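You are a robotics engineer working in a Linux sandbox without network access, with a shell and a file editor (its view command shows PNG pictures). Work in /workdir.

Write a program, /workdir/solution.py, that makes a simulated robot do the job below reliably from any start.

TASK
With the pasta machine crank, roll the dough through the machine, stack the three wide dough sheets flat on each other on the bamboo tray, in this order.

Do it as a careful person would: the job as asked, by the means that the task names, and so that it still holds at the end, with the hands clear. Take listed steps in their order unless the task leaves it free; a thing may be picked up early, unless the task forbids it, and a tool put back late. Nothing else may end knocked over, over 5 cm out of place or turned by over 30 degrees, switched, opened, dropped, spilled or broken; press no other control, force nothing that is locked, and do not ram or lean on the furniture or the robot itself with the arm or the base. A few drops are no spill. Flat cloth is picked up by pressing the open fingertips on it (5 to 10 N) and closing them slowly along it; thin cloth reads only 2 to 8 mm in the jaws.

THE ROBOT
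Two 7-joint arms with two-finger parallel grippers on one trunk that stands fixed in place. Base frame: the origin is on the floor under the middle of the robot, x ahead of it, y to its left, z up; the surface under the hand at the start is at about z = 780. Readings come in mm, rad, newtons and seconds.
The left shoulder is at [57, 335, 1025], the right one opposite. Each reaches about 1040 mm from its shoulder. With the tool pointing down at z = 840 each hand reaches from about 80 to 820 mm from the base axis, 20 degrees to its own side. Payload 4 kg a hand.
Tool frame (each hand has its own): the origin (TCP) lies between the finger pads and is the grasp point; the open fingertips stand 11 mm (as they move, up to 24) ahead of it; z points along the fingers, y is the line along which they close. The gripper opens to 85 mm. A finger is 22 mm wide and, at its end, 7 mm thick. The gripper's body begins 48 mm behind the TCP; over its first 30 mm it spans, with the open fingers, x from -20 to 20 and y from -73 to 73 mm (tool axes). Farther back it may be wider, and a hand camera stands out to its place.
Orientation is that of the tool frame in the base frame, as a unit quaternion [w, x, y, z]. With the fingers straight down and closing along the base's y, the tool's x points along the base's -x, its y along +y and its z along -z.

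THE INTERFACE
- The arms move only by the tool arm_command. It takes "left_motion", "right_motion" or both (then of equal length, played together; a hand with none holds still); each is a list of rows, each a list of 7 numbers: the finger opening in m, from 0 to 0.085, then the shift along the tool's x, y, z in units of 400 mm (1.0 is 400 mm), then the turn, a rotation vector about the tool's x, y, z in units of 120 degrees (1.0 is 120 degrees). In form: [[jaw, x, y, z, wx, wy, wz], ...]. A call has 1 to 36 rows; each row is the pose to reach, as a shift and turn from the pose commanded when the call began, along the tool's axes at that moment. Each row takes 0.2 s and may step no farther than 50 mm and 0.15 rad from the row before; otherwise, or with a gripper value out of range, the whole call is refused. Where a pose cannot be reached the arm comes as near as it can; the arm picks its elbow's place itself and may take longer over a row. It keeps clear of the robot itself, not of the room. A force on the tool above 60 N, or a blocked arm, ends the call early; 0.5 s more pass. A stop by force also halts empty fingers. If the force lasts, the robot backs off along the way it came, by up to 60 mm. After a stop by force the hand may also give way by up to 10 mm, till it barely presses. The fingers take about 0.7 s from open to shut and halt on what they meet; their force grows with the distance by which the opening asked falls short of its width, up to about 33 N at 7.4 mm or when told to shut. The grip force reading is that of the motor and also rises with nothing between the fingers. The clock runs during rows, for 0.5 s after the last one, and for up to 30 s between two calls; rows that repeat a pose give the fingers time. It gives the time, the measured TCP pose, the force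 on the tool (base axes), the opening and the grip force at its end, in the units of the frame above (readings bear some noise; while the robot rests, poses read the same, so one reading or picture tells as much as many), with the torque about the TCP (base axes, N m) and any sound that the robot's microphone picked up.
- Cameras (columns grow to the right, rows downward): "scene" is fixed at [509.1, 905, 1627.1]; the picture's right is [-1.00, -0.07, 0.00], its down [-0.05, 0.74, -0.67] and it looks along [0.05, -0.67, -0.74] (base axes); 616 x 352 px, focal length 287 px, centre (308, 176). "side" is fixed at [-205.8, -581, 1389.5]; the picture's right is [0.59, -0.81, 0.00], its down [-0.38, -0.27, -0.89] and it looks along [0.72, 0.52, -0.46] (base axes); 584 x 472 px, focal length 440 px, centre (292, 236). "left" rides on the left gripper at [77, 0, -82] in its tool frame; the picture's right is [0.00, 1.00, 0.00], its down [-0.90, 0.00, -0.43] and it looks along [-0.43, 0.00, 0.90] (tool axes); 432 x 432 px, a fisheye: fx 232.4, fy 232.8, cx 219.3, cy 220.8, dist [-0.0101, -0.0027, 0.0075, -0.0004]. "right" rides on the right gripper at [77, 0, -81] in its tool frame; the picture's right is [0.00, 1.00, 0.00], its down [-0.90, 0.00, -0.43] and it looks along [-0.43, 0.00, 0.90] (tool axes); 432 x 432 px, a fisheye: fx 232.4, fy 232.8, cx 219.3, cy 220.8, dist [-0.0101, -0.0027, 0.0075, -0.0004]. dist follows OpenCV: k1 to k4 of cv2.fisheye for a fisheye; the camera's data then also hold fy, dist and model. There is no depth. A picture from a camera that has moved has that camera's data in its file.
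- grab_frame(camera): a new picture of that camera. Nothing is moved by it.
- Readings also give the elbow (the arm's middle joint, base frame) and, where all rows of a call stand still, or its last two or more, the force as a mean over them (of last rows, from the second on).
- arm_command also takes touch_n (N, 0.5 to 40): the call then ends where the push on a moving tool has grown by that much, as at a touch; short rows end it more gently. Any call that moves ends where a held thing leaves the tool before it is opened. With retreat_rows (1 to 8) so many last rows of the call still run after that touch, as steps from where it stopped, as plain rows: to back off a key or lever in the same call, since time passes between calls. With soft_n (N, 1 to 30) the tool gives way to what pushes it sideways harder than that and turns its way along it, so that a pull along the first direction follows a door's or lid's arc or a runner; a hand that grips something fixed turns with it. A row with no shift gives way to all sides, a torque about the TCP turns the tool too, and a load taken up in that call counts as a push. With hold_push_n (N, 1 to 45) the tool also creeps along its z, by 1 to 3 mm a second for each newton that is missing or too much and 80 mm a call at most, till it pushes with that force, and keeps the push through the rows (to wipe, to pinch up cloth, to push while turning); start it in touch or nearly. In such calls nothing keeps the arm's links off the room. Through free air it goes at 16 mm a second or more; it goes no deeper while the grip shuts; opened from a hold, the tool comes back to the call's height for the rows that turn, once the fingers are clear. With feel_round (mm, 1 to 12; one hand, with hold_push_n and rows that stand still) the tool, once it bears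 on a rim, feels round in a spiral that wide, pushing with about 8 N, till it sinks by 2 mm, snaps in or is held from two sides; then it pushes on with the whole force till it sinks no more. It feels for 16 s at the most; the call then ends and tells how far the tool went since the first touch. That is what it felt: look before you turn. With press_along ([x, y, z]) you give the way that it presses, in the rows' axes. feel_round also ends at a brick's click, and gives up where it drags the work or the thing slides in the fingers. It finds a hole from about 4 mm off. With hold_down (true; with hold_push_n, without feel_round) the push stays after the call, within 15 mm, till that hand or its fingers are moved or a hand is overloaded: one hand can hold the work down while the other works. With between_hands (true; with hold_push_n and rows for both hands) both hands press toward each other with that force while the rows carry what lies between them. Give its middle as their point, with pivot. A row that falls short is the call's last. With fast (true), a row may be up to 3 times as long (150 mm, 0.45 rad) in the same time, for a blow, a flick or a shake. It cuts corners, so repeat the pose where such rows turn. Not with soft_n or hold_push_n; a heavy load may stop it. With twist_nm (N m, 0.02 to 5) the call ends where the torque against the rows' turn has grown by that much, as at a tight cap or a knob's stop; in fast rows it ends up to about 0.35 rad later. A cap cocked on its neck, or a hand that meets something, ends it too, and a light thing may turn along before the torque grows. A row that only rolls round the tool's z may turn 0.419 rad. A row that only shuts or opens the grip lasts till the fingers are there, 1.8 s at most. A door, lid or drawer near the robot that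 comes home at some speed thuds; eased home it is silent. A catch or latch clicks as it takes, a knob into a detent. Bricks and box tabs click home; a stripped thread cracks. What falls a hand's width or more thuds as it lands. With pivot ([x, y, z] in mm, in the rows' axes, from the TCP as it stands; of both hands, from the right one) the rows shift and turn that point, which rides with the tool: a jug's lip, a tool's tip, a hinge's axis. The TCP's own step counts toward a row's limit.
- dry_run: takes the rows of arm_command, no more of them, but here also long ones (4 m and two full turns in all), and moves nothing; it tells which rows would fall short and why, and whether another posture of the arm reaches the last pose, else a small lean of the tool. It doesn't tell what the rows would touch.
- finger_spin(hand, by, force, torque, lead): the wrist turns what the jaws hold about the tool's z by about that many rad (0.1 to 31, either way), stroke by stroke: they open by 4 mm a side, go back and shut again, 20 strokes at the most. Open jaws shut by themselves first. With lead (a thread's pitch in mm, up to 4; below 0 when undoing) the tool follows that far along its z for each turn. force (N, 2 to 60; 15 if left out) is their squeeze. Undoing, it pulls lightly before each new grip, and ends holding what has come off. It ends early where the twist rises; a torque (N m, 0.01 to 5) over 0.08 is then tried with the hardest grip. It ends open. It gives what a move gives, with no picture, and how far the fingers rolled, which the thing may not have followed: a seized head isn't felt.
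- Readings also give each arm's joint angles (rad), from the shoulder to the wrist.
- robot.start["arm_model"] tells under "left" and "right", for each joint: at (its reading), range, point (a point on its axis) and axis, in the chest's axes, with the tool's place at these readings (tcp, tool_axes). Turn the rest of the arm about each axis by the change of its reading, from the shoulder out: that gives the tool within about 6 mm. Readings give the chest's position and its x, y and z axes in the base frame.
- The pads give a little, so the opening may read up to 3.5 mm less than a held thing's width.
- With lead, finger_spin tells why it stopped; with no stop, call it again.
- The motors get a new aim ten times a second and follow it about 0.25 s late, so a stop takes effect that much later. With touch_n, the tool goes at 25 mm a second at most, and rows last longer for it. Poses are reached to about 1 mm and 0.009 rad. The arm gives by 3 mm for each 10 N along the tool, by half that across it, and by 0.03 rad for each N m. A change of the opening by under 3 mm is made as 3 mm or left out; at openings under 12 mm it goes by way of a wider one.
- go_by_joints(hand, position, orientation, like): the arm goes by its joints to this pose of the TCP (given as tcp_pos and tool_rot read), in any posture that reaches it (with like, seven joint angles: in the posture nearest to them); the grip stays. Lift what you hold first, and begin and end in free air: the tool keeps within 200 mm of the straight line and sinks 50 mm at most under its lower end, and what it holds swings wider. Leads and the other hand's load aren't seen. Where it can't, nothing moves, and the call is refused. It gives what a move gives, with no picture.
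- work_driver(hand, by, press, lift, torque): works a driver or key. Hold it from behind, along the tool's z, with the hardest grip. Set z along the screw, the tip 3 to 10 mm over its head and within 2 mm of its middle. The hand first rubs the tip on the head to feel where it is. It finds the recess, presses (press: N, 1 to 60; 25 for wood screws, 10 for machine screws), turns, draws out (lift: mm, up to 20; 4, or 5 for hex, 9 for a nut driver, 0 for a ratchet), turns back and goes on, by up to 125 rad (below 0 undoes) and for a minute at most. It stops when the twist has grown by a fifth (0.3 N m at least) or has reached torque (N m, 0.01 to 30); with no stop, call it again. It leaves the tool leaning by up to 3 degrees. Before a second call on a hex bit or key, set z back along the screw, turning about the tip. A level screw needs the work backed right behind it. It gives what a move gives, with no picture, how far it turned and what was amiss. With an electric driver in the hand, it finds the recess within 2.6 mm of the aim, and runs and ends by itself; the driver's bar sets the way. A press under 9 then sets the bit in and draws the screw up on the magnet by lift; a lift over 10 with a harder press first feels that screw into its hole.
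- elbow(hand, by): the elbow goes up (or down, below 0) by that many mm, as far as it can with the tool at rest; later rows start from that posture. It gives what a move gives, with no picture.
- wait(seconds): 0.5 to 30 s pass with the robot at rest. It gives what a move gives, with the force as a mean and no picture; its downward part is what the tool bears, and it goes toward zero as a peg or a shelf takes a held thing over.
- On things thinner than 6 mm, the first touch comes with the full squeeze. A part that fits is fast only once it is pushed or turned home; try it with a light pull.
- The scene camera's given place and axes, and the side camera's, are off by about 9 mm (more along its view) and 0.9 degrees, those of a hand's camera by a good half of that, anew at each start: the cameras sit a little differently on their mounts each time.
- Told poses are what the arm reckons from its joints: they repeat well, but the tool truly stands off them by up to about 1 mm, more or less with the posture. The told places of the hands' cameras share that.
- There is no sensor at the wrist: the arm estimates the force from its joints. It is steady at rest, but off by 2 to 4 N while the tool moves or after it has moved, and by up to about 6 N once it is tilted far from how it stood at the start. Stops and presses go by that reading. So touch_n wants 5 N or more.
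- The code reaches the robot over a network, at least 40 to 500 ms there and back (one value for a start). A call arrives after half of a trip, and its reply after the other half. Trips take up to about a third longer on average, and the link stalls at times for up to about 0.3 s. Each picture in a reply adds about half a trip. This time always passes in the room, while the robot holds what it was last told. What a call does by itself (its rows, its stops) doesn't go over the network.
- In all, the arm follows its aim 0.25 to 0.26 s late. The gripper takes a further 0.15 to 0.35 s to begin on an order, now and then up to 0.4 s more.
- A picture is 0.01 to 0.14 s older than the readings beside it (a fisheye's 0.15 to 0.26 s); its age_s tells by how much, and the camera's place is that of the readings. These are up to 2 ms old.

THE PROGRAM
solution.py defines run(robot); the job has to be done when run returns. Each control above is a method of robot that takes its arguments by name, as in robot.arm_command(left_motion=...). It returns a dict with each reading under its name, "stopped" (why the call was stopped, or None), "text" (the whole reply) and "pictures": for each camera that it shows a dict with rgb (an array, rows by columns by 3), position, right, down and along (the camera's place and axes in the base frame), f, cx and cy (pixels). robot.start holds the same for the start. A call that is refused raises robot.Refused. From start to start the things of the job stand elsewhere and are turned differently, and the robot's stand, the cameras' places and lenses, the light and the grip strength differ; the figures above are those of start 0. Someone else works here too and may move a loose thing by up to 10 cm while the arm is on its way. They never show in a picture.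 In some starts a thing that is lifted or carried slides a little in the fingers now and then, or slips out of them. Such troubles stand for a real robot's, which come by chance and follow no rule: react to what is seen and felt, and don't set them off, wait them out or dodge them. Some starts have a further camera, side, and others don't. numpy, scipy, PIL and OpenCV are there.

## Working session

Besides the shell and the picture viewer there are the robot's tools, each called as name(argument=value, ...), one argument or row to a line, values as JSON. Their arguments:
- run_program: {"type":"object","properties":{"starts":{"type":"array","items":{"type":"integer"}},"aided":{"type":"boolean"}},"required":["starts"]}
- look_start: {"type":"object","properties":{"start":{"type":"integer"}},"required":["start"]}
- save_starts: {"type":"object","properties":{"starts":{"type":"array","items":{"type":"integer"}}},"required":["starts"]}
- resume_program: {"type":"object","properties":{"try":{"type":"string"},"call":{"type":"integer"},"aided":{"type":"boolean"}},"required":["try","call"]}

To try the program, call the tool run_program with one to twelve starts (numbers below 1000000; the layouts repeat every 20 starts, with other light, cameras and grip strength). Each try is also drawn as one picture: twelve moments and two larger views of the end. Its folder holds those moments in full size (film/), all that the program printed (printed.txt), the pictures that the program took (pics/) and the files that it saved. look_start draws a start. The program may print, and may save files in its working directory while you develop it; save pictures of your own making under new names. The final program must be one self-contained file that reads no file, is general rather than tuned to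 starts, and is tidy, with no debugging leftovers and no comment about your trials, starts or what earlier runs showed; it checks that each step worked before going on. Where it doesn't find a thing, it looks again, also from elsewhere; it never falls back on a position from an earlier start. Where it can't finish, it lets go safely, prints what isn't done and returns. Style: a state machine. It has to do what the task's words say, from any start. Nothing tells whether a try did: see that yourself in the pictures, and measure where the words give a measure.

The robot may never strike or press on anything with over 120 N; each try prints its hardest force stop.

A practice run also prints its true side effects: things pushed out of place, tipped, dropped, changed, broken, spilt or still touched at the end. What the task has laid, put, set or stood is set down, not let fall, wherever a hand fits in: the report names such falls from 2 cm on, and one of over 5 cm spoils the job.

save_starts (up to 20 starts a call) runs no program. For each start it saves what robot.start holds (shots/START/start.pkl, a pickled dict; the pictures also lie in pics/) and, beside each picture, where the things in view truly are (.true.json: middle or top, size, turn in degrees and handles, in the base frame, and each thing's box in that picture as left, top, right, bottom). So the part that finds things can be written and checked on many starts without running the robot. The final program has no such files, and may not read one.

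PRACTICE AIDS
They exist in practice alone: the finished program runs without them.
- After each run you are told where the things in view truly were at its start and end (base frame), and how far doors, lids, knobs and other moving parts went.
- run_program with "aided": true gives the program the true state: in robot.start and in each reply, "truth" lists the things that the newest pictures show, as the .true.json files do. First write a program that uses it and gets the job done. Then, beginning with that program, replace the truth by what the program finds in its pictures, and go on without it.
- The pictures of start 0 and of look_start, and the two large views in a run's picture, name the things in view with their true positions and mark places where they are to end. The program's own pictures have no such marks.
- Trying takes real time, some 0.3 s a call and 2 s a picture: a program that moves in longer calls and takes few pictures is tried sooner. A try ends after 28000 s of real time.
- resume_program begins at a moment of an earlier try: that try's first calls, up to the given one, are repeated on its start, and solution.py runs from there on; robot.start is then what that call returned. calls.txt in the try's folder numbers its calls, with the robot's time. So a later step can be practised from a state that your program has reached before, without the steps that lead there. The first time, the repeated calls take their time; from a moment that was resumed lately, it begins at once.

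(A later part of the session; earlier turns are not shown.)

```bash
cd /workdir && sed -n 1,480p solution.py
```

```text
"""Crank the dough through the pasta machine, then stack the three wide sheets on the bamboo tray.

The right hand turns the crank and carries each sheet by a fold pinched up near one end. The left
hand watches the tray and pats the folds flat. Lengths are in mm, angles in degrees, forces in N.
"""
from collections import Counter, namedtuple
from itertools import chain, product

import cv2
import numpy as np
from scipy import ndimage
from scipy.optimize import least_squares
from scipy.spatial.transform import Rotation

X, Y, Z = np.eye(3)
CAMERA_IN = np.diag([-1.0, 1.0, -1.0])   # fingers down, hand camera on the robot's side
CAMERA_OUT = np.diag([1.0, -1.0, -1.0])  # fingers down, hand camera on the far side

# Robot
WRIST_REACH = 724     # shoulder to wrist, with the elbow still a little bent
HAND_LENGTH = 334     # wrist to fingertips
TIP_REACH = 1042      # farthest level distance of the fingertips from the shoulder
UPRIGHT_REACH = 724   # the same with the fingers pointing straight down at the table
WIDE_OPEN = 85

# Table and tray
TABLE = 780
TRAY_FLOOR = TABLE + 10
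CLEAR = TABLE + 180   # empty fingertips pass over everything on the table
CRUISE = TABLE + 295  # so does a hanging sheet

# Pasta machine
CRANK_RADIUS = 83
SHAFT_HEIGHT = TABLE + 100
FEED = np.array([195, -29, 21])     # from the middle of the handle's circle: along the shaft, forward, up
OUTLET = np.array([199, 75, -95])
STROKE = 30
MOST_TURNS = 5

# Sheets
SHEET_COUNT = 3
THICKNESS = 2.5
WHOLE_LENGTH = 178    # a sheet that looks shorter is partly hidden
PINCH_INSET = 42      # from the sheet's end to the middle of the open fingers
PINCH_SPAN = 58
PINCH_SHIFT = 16      # the fingers move inward while closing, so the short end is drawn in, not the body
FOLD_SPAN = 14        # the fold is gathered to this width, at which it is still a springy loop
GAPS = [5.4, 5.0, 4.4, 3.8]      # openings that are tried on a fold, one after the other
REGRIP_SHIFTS = [9, -18, 9, 0]   # along the fold, to dough that has not been squeezed yet
STAGGER = 13          # each fold lies this much farther along the stack, so that the folds don't pile up
PEEL = [(0, 15), (6, 30), (18, 50), (40, 80)]  # (along, up): lifts the fold without pulling on the sheet
RISE = [(-7, 33), (8, 55), (35, 87)]           # takes the open fingers off the fold and goes on in the same manner

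Pose = namedtuple('Pose', 'tcp axes jaw')
Outline = namedtuple('Outline', 'centre axis length width area')
Sheet = namedtuple('Sheet', 'head tail axis')  # it is held near its head; the axis points to its tail
Tray = namedtuple('Tray', 'corner axes')       # the floor's near right corner, and the two edges from there


class Trouble(Exception):
    """The job cannot go on."""


# ---------------------------------------------------------------------------------------- geometry

def unit(vector):
    return vector / np.linalg.norm(vector)


def level(vector):
    return vector * [1, 1, 0]


def at_height(point, z):
    return np.array([point[0], point[1], z])


def apart(a, b):
    return np.linalg.norm(level(a - b), axis=-1)


def turn(axis, degrees):
    return Rotation.from_rotvec(unit(axis) * np.radians(degrees)).as_matrix()


def yaw_of(direction):
    """The turn about the vertical that takes the base's y to this direction."""
    return np.degrees(np.arctan2(-direction[0], direction[1]))


def angle_between(a, b):
    return Rotation.from_matrix(a.T @ b).magnitude()


def tips_ahead(jaw):
    """How far the fingertips stand ahead of the TCP; they swing forward as they close."""
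    return np.sqrt(57.5 ** 2 - (jaw / 2 - 5.5) ** 2) - 33


def by_tips(tips, axes, jaw):
    return Pose(tips - axes[:, 2] * tips_ahead(jaw), axes, jaw)


def line(start, end, step):
    """Rows from one pose to another."""
    twist = Rotation.from_matrix(start.axes.T @ end.axes).as_rotvec()
    count = int(max(np.linalg.norm(end.tcp - start.tcp) / step, np.linalg.norm(twist) / 0.13)) + 1
    return [Pose(start.tcp + part * (end.tcp - start.tcp),
                 start.axes @ Rotation.from_rotvec(part * twist).as_matrix(),
                 start.jaw + part * (end.jaw - start.jaw)) for part in np.arange(1, count + 1) / count]


# -------------------------------------------------------------------------------------------- arms

class Kinematics:
    """The arm's model, used to choose a posture."""

    def __init__(self, start, side):
        model = start['arm_model'][side]
        chest, origin = np.array(start['chest axes']).T, np.array(start['chest position'])
        self.home = np.array(model['at'])
        self.low, self.high = np.array(model['range']).T
        self.points = np.array(model['point']) @ chest.T + origin
        self.hinges = np.array(model['axis']) @ chest.T
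        self.tcp = chest @ model['tcp'] + origin
        self.axes = chest @ np.array(model['tool_axes']).T

    def forward(self, angles):
        """The TCP, the tool's axes and the elbow."""
        turns = Rotation.from_rotvec(self.hinges * (angles - self.home)[:, None]).as_matrix()
        axes, shift, joints = np.eye(3), np.zeros(3), []
        for joint_turn, point in zip(turns, self.points):
            joints.append(axes @ point + shift)
            shift = shift + axes @ (point - joint_turn @ point)
            axes = axes @ joint_turn
        return axes @ self.tcp + shift, axes @ self.axes, joints[3]

    def posture(self, pose, seed, elbow_y=None):
        """Joint angles for the pose, near the six angles of the seed; the wrist rolls as it must."""
        def misfit(angles):
            tcp, axes, elbow = self.forward(angles)
            return np.r_[tcp - pose.tcp, 300 * Rotation.from_matrix(axes @ pose.axes.T).as_rotvec(),
                         0.3 * (angles[:6] - seed), 0 if elbow_y is None else 0.03 * (elbow[1] - elbow_y)]

        fits = [least_squares(misfit, [*seed, roll], bounds=(self.low + 0.1, self.high - 0.1), max_nfev=60)
                for roll in (-2.2, 0, 2.2)]
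        return min(fits, key=lambda fit: fit.cost).x


class Arm:
    def __init__(self, robot, side):
        self.robot, self.side = robot, side
        self.shoulder = np.array([60, 330 if side == 'left' else -330, 1025.0])
        self.kinematics = Kinematics(robot.start, side)
        self.camera_offset = np.zeros(3)  # how far the camera sits off its given place, in tool axes
        self.reply = robot.start
        self.aim = self.measured

    @property
    def measured(self):
        w, x, y, z = self.reply[f'{self.side}_tool_rot']
        return Pose(np.array(self.reply[f'{self.side}_tcp_pos'], float), Rotation.from_quat([x, y, z, w]).as_matrix(),
                    min(self.reply[f'{self.side}_grip_width'], WIDE_OPEN))

    @property
    def tips(self):
        tcp, axes, jaw = self.measured
        return tcp + axes[:, 2] * tips_ahead(jaw)

    @property
    def squeeze(self):
        return self.reply[f'{self.side}_grasp_force']

    @property
    def arrived(self):
        tcp, axes, _ = self.measured
        return np.linalg.norm(tcp - self.aim.tcp) < 5 and angle_between(axes, self.aim.axes) < 0.1

    @property
    def lost_load(self):
        return 'left the tool' in (self.reply['stopped'] or '')

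    def look(self):
        picture = dict(self.robot.grab_frame(camera=self.side)['pictures'][self.side])
        picture['position'] = picture['position'] + self.aim.axes @ self.camera_offset
        return picture

    def tilt_for(self, tips, reach=WRIST_REACH):
        """How far from the vertical the fingers must point outward to get there."""
        offset = tips - self.shoulder
        span = np.linalg.norm(offset, axis=-1)
        slack = np.arccos(np.clip((span ** 2 + HAND_LENGTH ** 2 - reach ** 2) / (2 * HAND_LENGTH * span), -1, 1))
        return np.degrees(np.maximum(0, np.arccos(-offset[..., 2] / span) - slack))

    def over(self, tips, jaw, yaw=0.0, tilt=None):
        """The pose with the fingertips there, pointing as nearly down as the reach allows."""
        tilt = self.tilt_for(tips) if tilt is None else tilt
        return by_tips(tips, turn(np.cross(tips - self.shoulder, Z), tilt) @ turn(Z, yaw) @ CAMERA_OUT, jaw)

    def play(self, poses, **options):
        """Goes through the poses, one a row. Tells whether it came to the end."""
        for first in range(0, len(poses), 36):
            part, (tcp, axes, _) = poses[first:first + 36], self.aim
            rows = [np.r_[np.clip(pose.jaw, 0, WIDE_OPEN) / 1000, axes.T @ (pose.tcp - tcp) / 400,
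                          Rotation.from_matrix(axes.T @ pose.axes).as_rotvec() / np.radians(120)].tolist()
                    for pose in part]
            self.reply = self.robot.arm_command(**{f'{self.side}_motion': rows}, **options)
            self.aim = part[-1]
            cut_short = bool(self.reply['stopped']) or ('out of reach' in self.reply['text'] and not self.arrived)
            if cut_short or 'hold_push_n' in options:
                self.aim = self.measured._replace(jaw=self.aim.jaw)
            if cut_short:
                return False
        return True

    def attempt(self, *poses, step=35, **options):
        """Goes in straight lines from pose to pose. Tells whether it came to the end."""
        return self.play([row for start, end in zip((self.aim,) + poses, poses) for row in line(start, end, step)],
                         **options)

    def move(self, *poses, **options):
        if not self.attempt(*poses, **options):
            raise Trouble(f"the {self.side} arm was held up ({self.reply['stopped'] or 'out of reach'})")

    def press(self, poses, force):
        """Goes through the poses while it presses down with that force."""
        self.play(poses, hold_push_n=force, press_along=(-self.aim.axes[2]).tolist())

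    def jaws(self, opening):
        self.play([self.aim._replace(jaw=opening)])

    def swing(self, pose, elbow_y=None):
        """Goes to the pose by its joints, with the elbow up, or leaning inward to elbow_y."""
        if elbow_y is None:
            offset = pose.tcp - self.shoulder
            seed = [np.arctan2(offset[1], offset[0]) * self.kinematics.hinges[0, 2], 0.5, 0, 1.3, 0, 1.3]
        else:
            seed = [0.4, 0.5, 1.1, 1.4, -0.4, 1.5]
        x, y, z, w = Rotation.from_matrix(pose.axes).as_quat().tolist()
        self.reply = self.robot.go_by_joints(hand=self.side, position=pose.tcp.tolist(), orientation=[w, x, y, z],
                                             like=self.kinematics.posture(pose, seed, elbow_y).tolist())
        if self.reply['stopped']:
            self.aim = self.measured
            raise Trouble(f"the {self.side} arm was held up ({self.reply['stopped']})")
        self.aim = pose._replace(jaw=self.aim.jaw)

    def glide(self, yaw, stations, fast=False):
        """Moves without jerks through stations of (fingertips, yaw, mm a row), beginning at the given yaw."""
        knots = np.array([[*self.tips, yaw]] + [[*tips, station_yaw] for tips, station_yaw, _ in stations])
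        lengths = np.linalg.norm(np.diff(knots[:, :3], axis=0), axis=1)
        times = np.r_[0, np.cumsum(lengths / [speed for _, _, speed in stations])]
        step_limit, turn_limit, tilt_rate = (147, 0.435, 11.5) if fast else (49, 0.145, 5.7)
        while True:
            fine = np.arange(-2.9, times[-1] + 3.9, 0.1)
            path = np.array([np.interp(fine, times, column) for column in knots.T]).T
            path = ndimage.gaussian_filter1d(path, 13, axis=0, mode='nearest')[10::10]
            path[-1] = knots[-1]
            rows = np.arange(len(path))
            tilts = (self.tilt_for(path[:, :3]) - tilt_rate * abs(rows[:, None] - rows)).max(axis=1)
            poses = [self.over(point[:3], self.aim.jaw, point[3], tilt) for point, tilt in zip(path, tilts)]
            if all(np.linalg.norm(a.tcp - b.tcp) < step_limit and angle_between(a.axes, b.axes) < turn_limit
                   for a, b in zip(poses, poses[1:])):
                return self.play(line(self.aim, poses[0], 35) + poses[1:], **({'fast': True} if fast else {}))
            times *= 1.05


# ------------------------------------------------------------------------------------------ vision

def project(picture, points):
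    """The column and row at which points of the base frame appear."""
    local = (points - picture['position']) @ np.array([picture['right'], picture['down'], picture['along']]).T
    if picture.get('model') == 'fisheye':
        radius = np.hypot(local[..., 0], local[..., 1]) + 1e-9
        angle = np.arctan2(radius, local[..., 2])
        scale = angle * np.polyval([*picture['dist'][::-1], 1], angle ** 2) / radius
    else:
        scale = 1 / np.maximum(local[..., 2], 1)
    return np.stack([picture['cx'] + picture['f'] * scale * local[..., 0],
                     picture['cy'] + picture.get('fy', picture['f']) * scale * local[..., 1]], axis=-1)


class Plan:
    """A picture redrawn as seen from above, on a level square about a point."""

    def __init__(self, picture, centre, half, cell=1.0):
        steps = np.arange(-half, half, cell)
        self.cell = cell
        self.points = centre + steps[:, None, None] * X + steps[None, :, None] * Y
        pixels = project(picture, self.points).astype(np.float32)
        self.rgb = cv2.remap(np.asarray(picture['rgb'], np.float32), pixels, None, cv2.INTER_LINEAR)

    def colours(self, blur=1.0):
        return np.moveaxis(cv2.GaussianBlur(self.rgb, (0, 0), blur / self.cell), -1, 0)

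    def morph(self, image, operation, size):
        width = int(size / self.cell) // 2 * 2 + 1
        disc = cv2.getStructuringElement(cv2.MORPH_ELLIPSE, (width, width))
        return cv2.morphologyEx(image.astype(np.uint8), operation, disc)

    def patches(self, mask, least_area):
        """The points of each connected patch, largest first."""
        count, labels, stats, _ = cv2.connectedComponentsWithStats(mask.astype(np.uint8))
        found = [self.points[labels == label] for label in range(1, count)
                 if stats[label, cv2.CC_STAT_AREA] * self.cell ** 2 >= least_area]
        return sorted(found, key=len, reverse=True)

    def outline(self, patch):
        """The rectangle that has the patch's moments."""
        spread, axes = np.linalg.eigh(np.cov(patch[:, :2].T))
        width, length = np.sqrt(12 * np.maximum(spread, 0))
        return Outline(patch.mean(axis=0), np.r_[axes[:, 1], 0], length, width, len(patch) * self.cell ** 2)


def orange_things(plan):
    """Bright orange patches, together with their shaded sides and highlights."""
    red, green, blue = plan.colours()
    yellowish = (green - blue > 25) & (blue < 0.4 * red) & (red > 0.85 * green)
    bright = yellowish & (red > 125) & (green < 0.8 * red)
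    mask = yellowish & plan.morph(bright, cv2.MORPH_DILATE, 15)
    patches = plan.patches(plan.morph(plan.morph(mask, cv2.MORPH_CLOSE, 11), cv2.MORPH_OPEN, 9), 400)
    return [shape for shape in map(plan.outline, patches) if shape.area < 8000]


def find_handle(picture, near):
    rods = [shape for shape in orange_things(Plan(picture, near, 170)) if shape.length > 1.6 * shape.width]
    return min(rods, key=lambda shape: apart(shape.centre, near), default=None)


def triangulate(sightings):
    """From sightings of (camera place, tool axes, a point on the ray): the thing's place and the camera's offset."""
    terms, targets = [], []
    for place, axes, point in sightings:
        ray = unit(point - place)
        across = np.eye(3) - np.outer(ray, ray)
        terms.append(np.hstack([across, -across @ axes[:, :2]]))
        targets.append(across @ place)
    answer = np.linalg.lstsq(np.vstack(terms), np.concatenate(targets), rcond=None)[0]
    return answer[:3], np.r_[answer[3:], 0]


def dough_on_table(plan):
    """Dough is warmer in colour than the mat, its glare and the flour, both in light and in shade."""
    red, green, blue = plan.colours()
    warmth = (red - blue) / (red + blue + 20)
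    even = plan.morph(green, cv2.MORPH_GRADIENT, 5) < 12
    pale = plan.morph(even & (green > 120) & (red > 0.8 * green) & (red < 1.28 * green), cv2.MORPH_ERODE, 13) > 0
    sample = np.sort(warmth[pale & (warmth < 0.36)])[-int(2500 / plan.cell ** 2):]
    if not len(sample):
        return np.zeros_like(pale)
    least = max(np.median(sample) - 0.07, np.median(sample) / 4, 0.008)
    return (warmth > least) & (red < 1.3 * green) & (red > 0.45 * green) & (green > 55)


def dough_cover(plan, start, axis, length):
    """The share of a narrow strip of the table that dough covers."""
    offsets = plan.points - (start + length / 2 * axis)
    strip = (abs(offsets @ axis) < length / 2) & (abs(offsets @ np.cross(Z, axis)) < 18)
    return dough_on_table(plan)[strip].mean()


def dough_piece_at(picture, place):
    """Whether a small patch of one warm, pale colour lies there."""
    plan = Plan(picture, place, 110)
    red, green, blue = plan.colours(2)
    warmth = (red - blue) / (red + blue + 20)
    pale = (green > 90) & (red > 0.8 * green) & (red < 1.35 * green)
    sample = warmth[pale & (apart(plan.points, place) < 30)]
    if len(sample) < 600:
        return False
    patches = plan.patches(plan.morph(pale & (warmth > np.median(sample) - 0.07), cv2.MORPH_OPEN, 21), 1000)
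    return any(apart(shape.centre, place) < 35 and shape.length < 105 for shape in map(plan.outline, patches))


def looks_like_sheet(plan, inside):
    """A sheet is pale and smooth and has sharp edges, unlike a shadow, a glare or a lump."""
    colours = plan.colours()
    steps = np.max([plan.morph(colour, cv2.MORPH_GRADIENT, 7) for colour in colours], axis=0)
    rim, core = plan.morph(inside, cv2.MORPH_GRADIENT, 3) > 0, plan.morph(inside, cv2.MORPH_ERODE, 13) > 0
    return np.median(colours[1][inside]) > 130 and (steps[rim] > 25).mean() > 0.6 and (steps[core] < 14).mean() > 0.55


def as_sheet(plan, patch, toward):
    """The two ends of an oblong patch, with its tail pointing more or less that way."""
    shape = plan.outline(patch)
    axis, offsets = shape.axis * np.sign(shape.axis @ toward), patch - shape.centre
    spine = offsets[abs(offsets @ np.cross(Z, axis)) < 10] @ axis
    head, tail = (at_height(shape.centre + end * axis, TABLE) for end in (spine.min(), spine.max()))
    return Sheet(head, tail, axis)


def find_sheets(plan, toward):
    """The wide sheets that lie on the table, told apart by the dark grooves between them."""
    red = plan.colours()[0]
    mask = dough_on_table(plan)
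    grooves, _ = ndimage.label(red < 0.88 * plan.morph(red, cv2.MORPH_CLOSE, 9), np.ones((3, 3)))
    for label, box in enumerate(ndimage.find_objects(grooves), 1):
        if max(grooves[box].shape) > 20:
            mask[box] &= grooves[box] != label
    depth = ndimage.distance_transform_edt(mask)
    cores, count = ndimage.label(depth > 14)
    distance, nearest = ndimage.distance_transform_edt(cores == 0, return_indices=True)
    owner = np.where(mask & (distance < 21), cores[tuple(nearest)], 0)
    sheets = []
    for inside in (owner == label for label in range(1, count + 1)):
        shape = plan.outline(plan.points[inside])
        if (110 < shape.length < 250 and 38 < shape.width < 85 and shape.area > 0.8 * shape.length * shape.width
                and looks_like_sheet(plan, inside)):
            sheets.append(as_sheet(plan, plan.points[inside], toward))
    return sheets


def length_of(*sheets):
    return sum(apart(sheet.head, sheet.tail) for sheet in sheets)


def spot_tray(picture):
    """The middle of the largest stretch of light brown weave within reach."""
    plan = Plan(picture, np.array([600, 100, TRAY_FLOOR]), 900, 8.0)
    red, green, _ = plan.colours(8)
    weave = (red > 1.12 * green) & (green > 0.6 * red) & (abs(plan.points[..., 0] - 600) < 420)
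    score = ndimage.uniform_filter(weave * green, int(280 / plan.cell))
    return plan.points.reshape(-1, 3)[score.argmax()] if score.max() > 35 else None


def find_tray(picture, near):
    plan = Plan(picture, at_height(near, TRAY_FLOOR), 400, 2.0)
    red, green, _ = plan.colours(3)
    redness = (red - green) / (red + green + 20)
    lit = (apart(plan.points, near) < 130) & (redness > 0.03) & (red > 80)
    if lit.sum() < 1000:
        return None
    mask = plan.morph(redness > np.median(redness[lit]) - 0.065, cv2.MORPH_OPEN, 10)
    for patch in plan.patches(mask, 35000):
        _, sides, angle = cv2.minAreaRect(patch[:, :2].astype(np.float32))
        if apart(patch, near).min() < 60 and 220 < min(sides) and max(sides) < 470:
            axes = turn(Z, (angle + 45) % 90 - 45)
            return Tray(axes @ np.percentile(patch @ axes, 0.5, axis=0), axes)
    return None


def unchanged(before, after, centre):
    """Whether the fine pattern about a point is the same in two pictures."""
    plans = [Plan(picture, centre, 90) for picture in (before, after)]
    return np.corrcoef([(plan.colours(1.5)[0] - plan.colours(5)[0]).ravel() for plan in plans])[0, 1] > 0.75


def piles_on_tray(plan):
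    """The wide patches of dough, which is paler than the weave around it and less red."""
    red, green, _ = plan.colours(1.5)
    redness = (red - green) / (red + green + 20)
    weave = (redness > 0.09) & (red > 70)
    if not weave.any():
        return []
    dough = (redness < np.median(redness[weave]) - 0.06) & (green > 1.15 * np.median(green[weave]))
    return plan.patches(plan.morph(plan.morph(dough, cv2.MORPH_CLOSE, 5), cv2.MORPH_OPEN, 33), 3000)


def measure_stack(picture, head, axis):
    """The length of the pile that begins there and the width of its middle part."""
    middle = head + 75 * axis
    for pile in piles_on_tray(Plan(picture, middle, 160)):
        if apart(pile, middle).min() < 5:
            along, across = (pile - middle) @ axis, (pile - middle) @ np.cross(Z, axis)
            return np.ptp(along), np.ptp(across[abs(along) < 35])
    return 0, 0


def lifted_area(before, after, tips):
    """How much dough shows around the raised fingertips where there was only the tray before."""
    old, new = (Plan(picture, tips, 90) for picture in (before, after))
    red, green, blue = new.colours(1.5)
    backdrop = old.colours(1.5)[1] + 1
    exposure = np.median((green / backdrop)[backdrop >= np.median(backdrop)])
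    pale = (np.minimum(red, green) > blue + 12) & (green > np.maximum(100, exposure * backdrop + 25))
    return int(new.morph(pale & (apart(new.points, tips) < 34), cv2.MORPH_OPEN, 5).sum())


# ----------------------------------------------------------------------------------- state machine

class Job:
```

```bash
cd /workdir && sed -n 480,1000p solution.py
```

```text
class Job:
    """Each state is a method that returns the next state, or None at the end."""

    def __init__(self, robot):
        self.robot = robot
        self.left, self.right = Arm(robot, 'left'), Arm(robot, 'right')
        self.setbacks = Counter()
        self.faults = []
        self.hub = None         # the middle of the handle's circle
        self.machine = None     # its axes: along the shaft, forward, up
        self.spoke = None       # from the hub to the handle
        self.turns = 0
        self.rolled = False
        self.tray = None
        self.tray_view = None   # the left hand's latest picture of the tray
        self.spot = None        # where the held end of a sheet goes on the tray
        self.way = None         # from there along the stack
        self.sheet = None
        self.fold = None        # where the sheet in work has been pinched up
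        self.regrips = 0
        self.delivered = False  # whether it was felt or seen in the hand over the tray
        self.clinging = False   # whether it came along when the open fingers rose
        self.stacked = 0
        self.stripped = set()   # the layers that had to be stripped off the fingers

    def run(self):
        state = self.find_crank
        try:
            while state:
                state = state()
        except (Trouble, self.robot.Refused) as trouble:
            self.faults.append(str(trouble))
            self.let_go()
        self.report()

    def again(self, state, problem, limit=3):
        self.setbacks[problem, self.stacked] += 1
        if self.setbacks[problem, self.stacked] > limit:
            raise Trouble(problem)
        return state

    def room_views(self):
        for camera in ('scene', 'side'):
            if camera in self.robot.start['pictures']:
                yield self.robot.grab_frame(camera=camera)['pictures'][camera]

    # Rolling

    def handle_leads(self):
        """Places at which to look for the handle: orange things in any view, then along the table's front."""
        front = np.array([450, -200, SHAFT_HEIGHT - 30.0])
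        for picture in chain([self.right.look()], self.room_views()):
            for shape in orange_things(Plan(picture, front, 550, 2.0)):
                if 200 < shape.centre[0] < 700:
                    yield shape.centre
        for y in (-200, 0, 200):
            yield front + y * Y

    def sight_handle(self, near):
        """Views from two sides, with the hand turned two ways, give the handle and calibrate the hand's camera."""
        arm, pivot = self.right, at_height(near, SHAFT_HEIGHT - 30)
        above = (CRANK_RADIUS + 85) * Z
        try:
            arm.swing(Pose(pivot + above, CAMERA_IN, WIDE_OPEN), elbow_y=near[1] + 240)
        except self.robot.Refused:
            return None
        free_roll = -140 * np.sign(arm.reply['right_joint angles'][6])
        sightings, directions = [], []
        for lean, roll in ((-22, 0), (8, 0), (8, free_roll), (-22, free_roll)):
            pose = Pose(pivot + turn(X, lean) @ above, turn(X, lean) @ turn(Z, roll) @ CAMERA_IN, WIDE_OPEN)
            arm.attempt(pose, pose)
            picture = arm.look()
            rod = find_handle(picture, near)
            if rod is None:
                return None
            sightings.append((picture['position'], arm.aim.axes, rod.centre))
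            directions.append(rod.axis * np.sign(rod.axis[0]))
        handle, offset = triangulate(sightings)
        if abs(handle[2] - SHAFT_HEIGHT) > CRANK_RADIUS + 15 or np.linalg.norm(offset) > 25:
            return None
        arm.camera_offset = arm.camera_offset + offset
        return handle, unit(np.mean(directions, axis=0))

    def view_machine(self, hub):
        pose = Pose(hub + self.machine @ [170, 60, 150], self.machine @ CAMERA_IN, WIDE_OPEN)
        self.right.move(pose, pose)
        return self.right.look()

    def find_crank(self):
        for near in self.handle_leads():
            sighting = self.sight_handle(near)
            if sighting is None:
                continue
            handle, shaft = sighting
            if self.hub is None:
                self.machine = np.column_stack([shaft, np.cross(Z, shaft), Z])
                aside = np.sqrt(max(CRANK_RADIUS ** 2 - (handle[2] - SHAFT_HEIGHT) ** 2, 0))
                hubs = [at_height(handle + side * aside * self.machine[:, 1], SHAFT_HEIGHT) for side in (-1, 1)]
                self.hub = next((hub for hub in hubs
                                 if dough_piece_at(self.view_machine(hub), hub + self.machine @ FEED)), None)
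            if self.hub is not None:
                shaft = self.machine[:, 0]
                self.spoke = CRANK_RADIUS * unit(handle - self.hub - (handle - self.hub) @ shaft * shaft)
                return self.turn_crank
        raise Trouble('the pasta machine with its dough was not found')

    def turn_crank(self):
        """One whole turn. The hand rolls with the handle for a stroke, then opens a little and rolls back."""
        arm, shaft = self.right, self.machine[:, 0]
        upright = self.machine @ CAMERA_IN
        leaning = turn(shaft, -18) @ upright

        def on_handle(angle, jaw, roll=0.0, back=0.0):
            axes = turn(shaft, roll) @ leaning
            return Pose(self.hub + turn(shaft, angle + roll) @ self.spoke - back * axes[:, 2], axes, jaw)

        def above(pose):
            return Pose(at_height(pose.tcp, SHAFT_HEIGHT + 150), upright, pose.jaw)

        arm.swing(above(on_handle(0, 50)), elbow_y=self.hub[1] + 330)
        arm.move(on_handle(0, 50, back=70))
        turned = 0
        going = arm.attempt(on_handle(0, 44), step=15)
        while going and turned < 360:
            going = (arm.play([on_handle(turned, 12, roll) for roll in np.linspace(0, STROKE, 6)])
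                     and 16 < arm.measured.jaw < 30)
            if going:
                outward = unit(arm.aim.tcp - self.hub)
                self.hub = self.hub + 0.6 * ((arm.measured.tcp - arm.aim.tcp) @ outward) * outward
                turned += STROKE
                going = arm.attempt(arm.aim._replace(jaw=34), on_handle(turned, 34))
        arm.jaws(50)
        clear = arm.aim._replace(tcp=arm.aim.tcp - 60 * arm.aim.axes[:, 2])
        arm.move(clear, above(clear))
        if not going:
            return self.again(self.find_crank, 'the crank could not be turned')
        self.turns += 1
        return self.check_rolled

    def check_rolled(self):
        """The dough has left the feed and lies at the outlet; a second turn frees its tail from the rollers."""
        if self.turns >= 2:
            picture = self.view_machine(self.hub)
            waiting, out = (dough_piece_at(picture, self.hub + self.machine @ place) for place in (FEED, OUTLET))
            self.rolled = out and not waiting
        return self.choose_spot if self.rolled or self.turns == MOST_TURNS else self.turn_crank

    # Stacking

    def tray_leads(self):
        for picture in self.room_views():
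            if (middle := spot_tray(picture)) is not None:
                yield middle
        for y in (450, 250, 650):
            yield np.array([650, y, TRAY_FLOOR])

    def sight_tray(self):
        for near in self.tray_leads():
            self.left.swing(self.left.over(at_height(near - [90, 45, 0], TABLE + 250), WIDE_OPEN))
            self.tray_view = self.left.look()
            if tray := find_tray(self.tray_view, near):
                return tray
        raise Trouble('the bamboo tray was not found')

    def choose_spot(self):
        """The stack is to lie in the corner nearest to the right arm, pointing away from its shoulder.
        Once it is begun, it goes wherever the tray goes."""
        former = self.tray
        self.tray = corner, axes = self.sight_tray()
        if self.stacked:
            change = axes @ former.axes.T
            self.spot, self.way = corner + change @ (self.spot - former.corner), change @ self.way
        else:
            inset = np.clip(TIP_REACH - 190 - apart(corner, self.right.shoulder), 85, 120)
            self.spot = corner + inset * axes @ unit(X + Y)
            self.way = unit(level(self.spot - self.right.shoulder))
        if apart(self.spot, self.right.shoulder) > TIP_REACH - 100:
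            raise Trouble('the tray is too far away to lay a sheet flat on it')
        return self.find_sheet

    def sheet_leads(self):
        """Places from which to look for sheets: around the likeliest one, then between the machine and the tray."""
        likely = (self.sheet.head + self.sheet.tail) / 2 if self.sheet else np.array([680, self.hub[1] + 220, TABLE])
        for shift in (30 * Y, 120 * Y, 60 * X - 40 * Y):
            yield likely + shift
        for x in (680, 500):
            for y in np.arange(self.hub[1] + 220, self.tray.corner[1], 180):
                yield np.array([x, y, TABLE])

    def table_about(self, near):
        """A view of the table that leaves out the machine, the rolled dough and the tray."""
        plan = Plan(self.right.look(), at_height(near, TABLE + THICKNESS), 260)
        plan.rgb[((plan.points - self.hub) @ self.machine[:, 1] < OUTLET[1])
                 | (apart(plan.points, self.hub + self.machine @ OUTLET) < 70)
                 | ((plan.points - self.tray.corner) @ self.tray.axes > -45).all(axis=-1)] = 0
        return plan

    def close_view(self):
        """The table as seen from straight above the end of the sheet that is pinched."""
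        arm, (head, tail, axis) = self.right, self.sheet
        pose = arm.over(head + 50 * axis - 40 * np.cross(axis, Z) + 120 * Z, WIDE_OPEN, yaw_of(axis))
        arm.move(pose, pose)
        return self.table_about((head + tail) / 2)

    def find_sheet(self):
        """Takes the nearest sheet. Glare may hide part of one, so it looks from other places while any is missing."""
        arm, sheets = self.right, []
        for views, near in enumerate(self.sheet_leads(), 1):
            pose = arm.over(at_height(near, CLEAR), WIDE_OPEN)
            if angle_between(arm.aim.axes, pose.axes) > 2:
                arm.swing(arm.over(at_height(near, CLEAR + 70), WIDE_OPEN))
            arm.move(pose, pose)
            sheets = max(sheets, find_sheets(self.table_about(near), self.way), key=lambda found: length_of(*found))
            whole = sum(length_of(sheet) > WHOLE_LENGTH for sheet in sheets)
            if whole >= SHEET_COUNT - self.stacked or (sheets and views >= 3):
                self.sheet = min(sheets, key=lambda sheet: apart(sheet.tail, arm.shoulder))
                return self.watch_tray
        raise Trouble('no further sheet was found')

    def watch_from_aside(self):
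        axes = turn(self.way, -20) @ turn(Z, yaw_of(self.way) + 90) @ CAMERA_OUT
        pose = by_tips(self.on_stack(-20, 150, 210), axes, WIDE_OPEN)
        self.left.move(pose, pose)

    def watch_tray(self):
        """Makes sure that nobody has moved the tray. Then the left hand stands aside and watches the stack."""
        if not unchanged(self.tray_view, self.left.look(), self.on_stack(70, 0)):
            self.choose_spot()
        self.watch_from_aside()
        self.tray_view = self.left.look()
        return self.confirm_sheet

    def confirm_sheet(self):
        """A last look, which may show more of the sheet, or that someone has moved it."""
        plan = self.close_view()
        for seen in find_sheets(plan, self.sheet.axis):
            if apart(seen.head, self.sheet.head) < 25 and length_of(seen) > length_of(self.sheet) + 10:
                self.sheet = seen
        head, _, axis = self.sheet
        if dough_cover(plan, head + 8 * axis, axis, 100) > 0.9 and dough_cover(plan, head - 28 * axis, axis, 20) < 0.3:
            self.fold, self.regrips = head + (PINCH_INSET + PINCH_SHIFT) * axis, 0
            return self.pinch if apart(self.fold, self.right.shoulder) < UPRIGHT_REACH else self.draw_near
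        return self.again(self.find_sheet, 'a sheet was not where it had been seen')

    def draw_near(self):
        """Slides the sheet to where it can be pinched with an upright hand: a tilted fingertip's corner hooks it.
        It is drawn at two places, as it would bend at one."""
        arm, (head, tail, axis) = self.right, self.sheet
        middle = (head + tail) / 2
        pull = (apart(self.fold, arm.shoulder) - UPRIGHT_REACH + 26) * np.cross(Z, axis)

        def fingers(tips):
            axes = turn(-axis, arm.tilt_for(tips, WRIST_REACH + 6)) @ turn(Z, yaw_of(axis)) @ CAMERA_OUT
            return by_tips(tips, axes, WIDE_OPEN)

        hover = arm.over(middle + 45 * Z, WIDE_OPEN, yaw_of(axis))
        arm.move(hover, hover, fingers(middle + 9 * Z), step=20)
        arm.attempt(fingers(middle - 5 * Z), step=2, touch_n=5)
        arm.press(line(arm.aim, fingers(arm.tips + pull), 6), 5)
        arm.move(fingers(middle + pull + 45 * Z), step=20)
        self.sheet = Sheet(head + pull, tail + pull, axis)
        return self.again(self.find_sheet, 'a sheet could not be drawn within reach')

    def at_fold(self, jaw, height, along=0.0):
        axis = self.sheet.axis
        return self.right.over(self.fold + along * axis + height * Z, jaw, yaw_of(axis), tilt=0)

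    def gather(self, span, shift):
        """Presses the open fingertips on the sheet and closes them slowly, so that a fold rises between them.
        At the end they still press on it lightly."""
        arm = self.right

        def fingers(jaw, height):
            return self.at_fold(jaw, height, -shift * (jaw - FOLD_SPAN) / (span - FOLD_SPAN))

        arm.move(fingers(span, 7), step=20)
        arm.attempt(fingers(span, -6), step=2, touch_n=5)
        height = arm.measured.tcp[2] - fingers(span, 0).tcp[2]
        arm.press([fingers(jaw, height) for jaw in np.arange(FOLD_SPAN, span, 3.4)[::-1]], 6)
        arm.play([arm.aim._replace(tcp=arm.aim.tcp + 2 * Z)] * 2)

    def pinch(self):
        arm, axis = self.right, self.sheet.axis
        hover = arm.over(self.fold - PINCH_SHIFT * axis + 45 * Z, PINCH_SPAN, yaw_of(axis))
        arm.move(hover, hover)
        self.gather(PINCH_SPAN, PINCH_SHIFT)
        return self.grip

    def grip(self):
        """Tightens no more than it must, as a hard grip makes the dough cling to the fingers. From then on it
        asks for just under the opening reached, so that the fingers stay as they are."""
        arm = self.right
        for gap in GAPS:
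            arm.jaws(gap - 0.3 * self.regrips)
            if arm.measured.jaw < 5.45 and arm.squeeze > 0.9:
                arm.play([arm.aim._replace(jaw=max(arm.measured.jaw - 0.6, THICKNESS))] * 4)
                if arm.squeeze < 8:
                    return self.lift
            arm.jaws(FOLD_SPAN)
        return self.regrip

    def lift(self):
        arm, axis, yaw = self.right, self.sheet.axis, yaw_of(self.sheet.axis)
        peel = [(self.fold + along * axis + up * Z, yaw, 18) for along, up in PEEL]
        if not arm.glide(yaw, peel):
            return self.start_over
        if self.holds_sheet():
            return self.carry
        arm.glide(yaw, peel[-2:0:-1] + [(self.fold + 14 * Z, yaw, 18)])
        return self.regrip

    def holds_sheet(self):
        """The force on so soft a thing is close to the reading's noise, so a low reading is taken again."""
        readings = [self.right.squeeze]
        while np.mean(readings) < 0.7 and len(readings) < 3:
            self.right.play([self.right.aim])
            readings.append(self.right.squeeze)
        return np.mean(readings) > 0.45

    def dough_at_fingers(self):
        """Whether the left hand's camera sees dough hanging from the right hand, over the tray."""
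        return lifted_area(self.tray_view, self.left.look(), self.right.tips) > 100

    def regrip(self):
        """Lets go of the fold and takes it again."""
        arm, span = self.right, 28
        if self.regrips == len(REGRIP_SHIFTS):
            return self.start_over
        arm.jaws(span)
        arm.move(self.at_fold(span, 14), step=5)
        self.fold = self.fold + REGRIP_SHIFTS[self.regrips] * np.cross(Z, self.sheet.axis)
        self.regrips += 1
        arm.move(self.at_fold(span, 14), step=5)
        self.gather(span, 0)
        return self.grip

    def start_over(self):
        """Looks for the sheet anew, as it may have shifted."""
        arm = self.right
        arm.jaws(PINCH_SPAN)
        arm.move(arm.over(at_height(arm.tips, TABLE + 110), PINCH_SPAN, yaw_of(self.sheet.axis)), step=15)
        return self.again(self.find_sheet, 'a sheet could not be picked up')

    def carry(self):
        """Peels the sheet off, carries it hanging and lets its tail trail onto the stack, all in one go:
        dough stretches for as long as it hangs."""
        arm, axis = self.right, self.sheet.axis
        first, last = yaw_of(axis), yaw_of(self.way)
        hang = apart(self.sheet.tail, self.fold) + 4
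        farthest = min(TIP_REACH - apart(self.on_stack(0, 0), arm.shoulder), hang + 45)
        airborne = self.fold + (hang - 42) * axis + hang * Z
        arrival = self.on_stack(farthest, hang + 30)
        course = unit(level(arrival - airborne))
        stations = [(airborne, first, 42),
                    (at_height(airborne + 125 * course, CRUISE), 0.7 * first + 0.3 * last, 70),
                    (at_height(arrival - 270 * course, CRUISE), 0.2 * first + 0.8 * last, 70),
                    (arrival, last, 56),
                    (self.on_stack(farthest - 10, hang + 18), last, 12),
                    (self.on_stack(hang - 55, hang - 25), last, 22),
                    (self.on_stack(*PEEL[-1]), last, 18)]
        if arm.glide(first, stations, fast=True):
            self.delivered = arm.squeeze > 0.6 or self.dough_at_fingers()
            return self.lay
        if not arm.lost_load:
            raise Trouble('the right arm was held up while it carried a sheet')
        arm.jaws(WIDE_OPEN)
        arm.move(arm.over(at_height(arm.tips, max(arm.tips[2], CLEAR)), WIDE_OPEN, first))
        return self.again(self.find_sheet, 'a sheet slipped out on the way')

    def on_stack(self, along, up, across=0.0):
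        """A place reckoned from where the fold of the sheet in work is to lie."""
        return (self.spot + (along + self.stacked * STAGGER) * self.way + across * np.cross(Z, self.way)
                + (up + self.stacked * THICKNESS) * Z)

    def lay(self):
        """The more the hand is tilted, the farther it draws back first, so that the short end is not tucked under."""
        arm, yaw = self.right, yaw_of(self.way)
        extra = 0.45 * arm.tilt_for(self.spot)
        room = 2 * self.stacked + 0.25 * extra
        curve = [(18 - 0.3 * extra, 52, 16), (5 - 0.9 * extra, 33 + room / 2, 16), (1 - extra, 25 + room, 5),
                 (-1 - 0.45 * extra, 16 + room, 5), (-2, 9 + room, 5)]
        arm.glide(yaw, [(self.on_stack(along, up), yaw, speed) for along, up, speed in curve])
        arm.jaws(20)
        return self.withdraw

    def withdraw(self):
        """Rises in an arc over the sheet. Dough that comes along is set down again."""
        arm, yaw = self.right, yaw_of(self.way)
        arm.move(*(arm.over(self.on_stack(along, up), 20, yaw) for along, up in RISE), step=12)
        self.clinging = self.dough_at_fingers()
        if self.clinging:
            arm.move(*(arm.over(self.on_stack(along, up), 14, yaw) for along, up in RISE[::-1]),
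                     arm.over(self.on_stack(-9, 11 + 2 * self.stacked), 14, yaw, 34), step=12)
            return self.again(self.strip_fingers, 'a sheet clings to the fingers', limit=2)
        back = arm.shoulder + 520 * self.way
        arm.move(arm.over(self.on_stack(-40, 140), 40, yaw), arm.over(at_height(back, CLEAR + 40), WIDE_OPEN, yaw),
                 arm.over(at_height(self.fold - 60 * X, CLEAR), WIDE_OPEN))
        return self.flatten if self.delivered else self.again(self.find_sheet, 'a sheet slipped out on the way')

    def strip_fingers(self):
        """The left fingers hold the dough down on both sides of the right ones, which pull out."""
        left, right, yaw = self.left, self.right, yaw_of(self.way)
        axes = turn(np.cross(Z, self.way), 28) @ turn(Z, yaw + 90) @ CAMERA_OUT
        far, near, close, down = (by_tips(self.on_stack(-15, 8 + self.stacked) - back * axes[:, 2], axes, 29)
                                  for back in (130, 55, 25, 0))
        left.move(far, near)
        left.move(close, step=8)
        left.attempt(down, step=3, touch_n=5)
        right.move(right.aim._replace(tcp=right.aim.tcp - 44 * right.aim.axes[:, 2]), step=45)
        left.move(near, far, step=15, touch_n=20)
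        self.stripped.add(self.stacked)
        self.watch_from_aside()
        return self.withdraw

    def flatten(self):
        """The left fingertips, turned across the sheet, pat the fold down from its ends to its middle.
        The top sheet, and any that had to be stripped off the fingers, is patted on its short end as well."""
        arm, yaw = self.left, yaw_of(self.way) + 90
        crest, low = -3 - 0.2 * self.right.tilt_for(self.spot), 4.5 + 0.5 * self.stacked
        thorough = self.stacked in self.stripped or self.stacked == SHEET_COUNT - 1
        arm.move(arm.over(self.on_stack(crest, 120), 50, yaw), arm.over(self.on_stack(crest, 40), 50, yaw))
        for along, jaw in product([crest, crest - 18] if thorough else [crest], (50, 32, 14)):
            raised, down = (arm.over(self.on_stack(along, up), jaw, yaw) for up in (34, low))
            arm.move(raised, raised, raised, down, down, raised, step=6)
        return self.check_stack

    def check_stack(self):
        arm = self.left
        pose = arm.over(self.on_stack(60, 130, 15), WIDE_OPEN, yaw_of(self.way))
        arm.move(arm.aim._replace(tcp=arm.aim.tcp + 30 * Z), pose, pose)
        self.tray_view = arm.look()
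        length, width = measure_stack(self.tray_view, self.on_stack(0, THICKNESS), self.way)
        self.stacked += 1
        if not (130 < length < 250 and width < 85):
            self.faults.append(f'sheet {self.stacked} does not lie flat and in line on the stack')
        return self.find_sheet if self.stacked < SHEET_COUNT else self.stand_clear

    # Ending

    def stand_clear(self):
        self.left.move(self.left.over(at_height(self.spot + [-100, 150, 0], CRUISE), WIDE_OPEN))

    def let_go(self):
        """Sets down whatever is held, opens the fingers and raises the hands, but not one that dough clings to."""
        for arm in [self.left] if self.clinging else [self.right, self.left]:
            try:
                if arm.measured.jaw < 8:
                    fall = max(0, arm.tips[2] - TRAY_FLOOR - 10)
                    arm.attempt(arm.aim._replace(tcp=arm.aim.tcp - fall * Z), step=5, touch_n=5)
                arm.jaws(max(arm.measured.jaw, 40))
                rise = max(0, CLEAR + 60 - arm.tips[2])
                arm.attempt(arm.aim._replace(tcp=arm.aim.tcp + rise * Z), step=15)
            except self.robot.Refused as refusal:
                self.faults.append(str(refusal))

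    def report(self):
        if not self.rolled:
            self.faults.append('the dough was not seen to come through the machine')
        if self.stacked < SHEET_COUNT:
            self.faults.append(f'only {self.stacked} of {SHEET_COUNT} sheets are stacked')
        if self.faults:
            print('Not done: ' + '; '.join(self.faults))
        else:
            print('The dough is rolled and the sheets are stacked.')
        for layer in sorted(self.stripped):
            print(f'Sheet {layer + 1} clung to the fingers; its held end may be creased.')


def run(robot):
    Job(robot).run()
```

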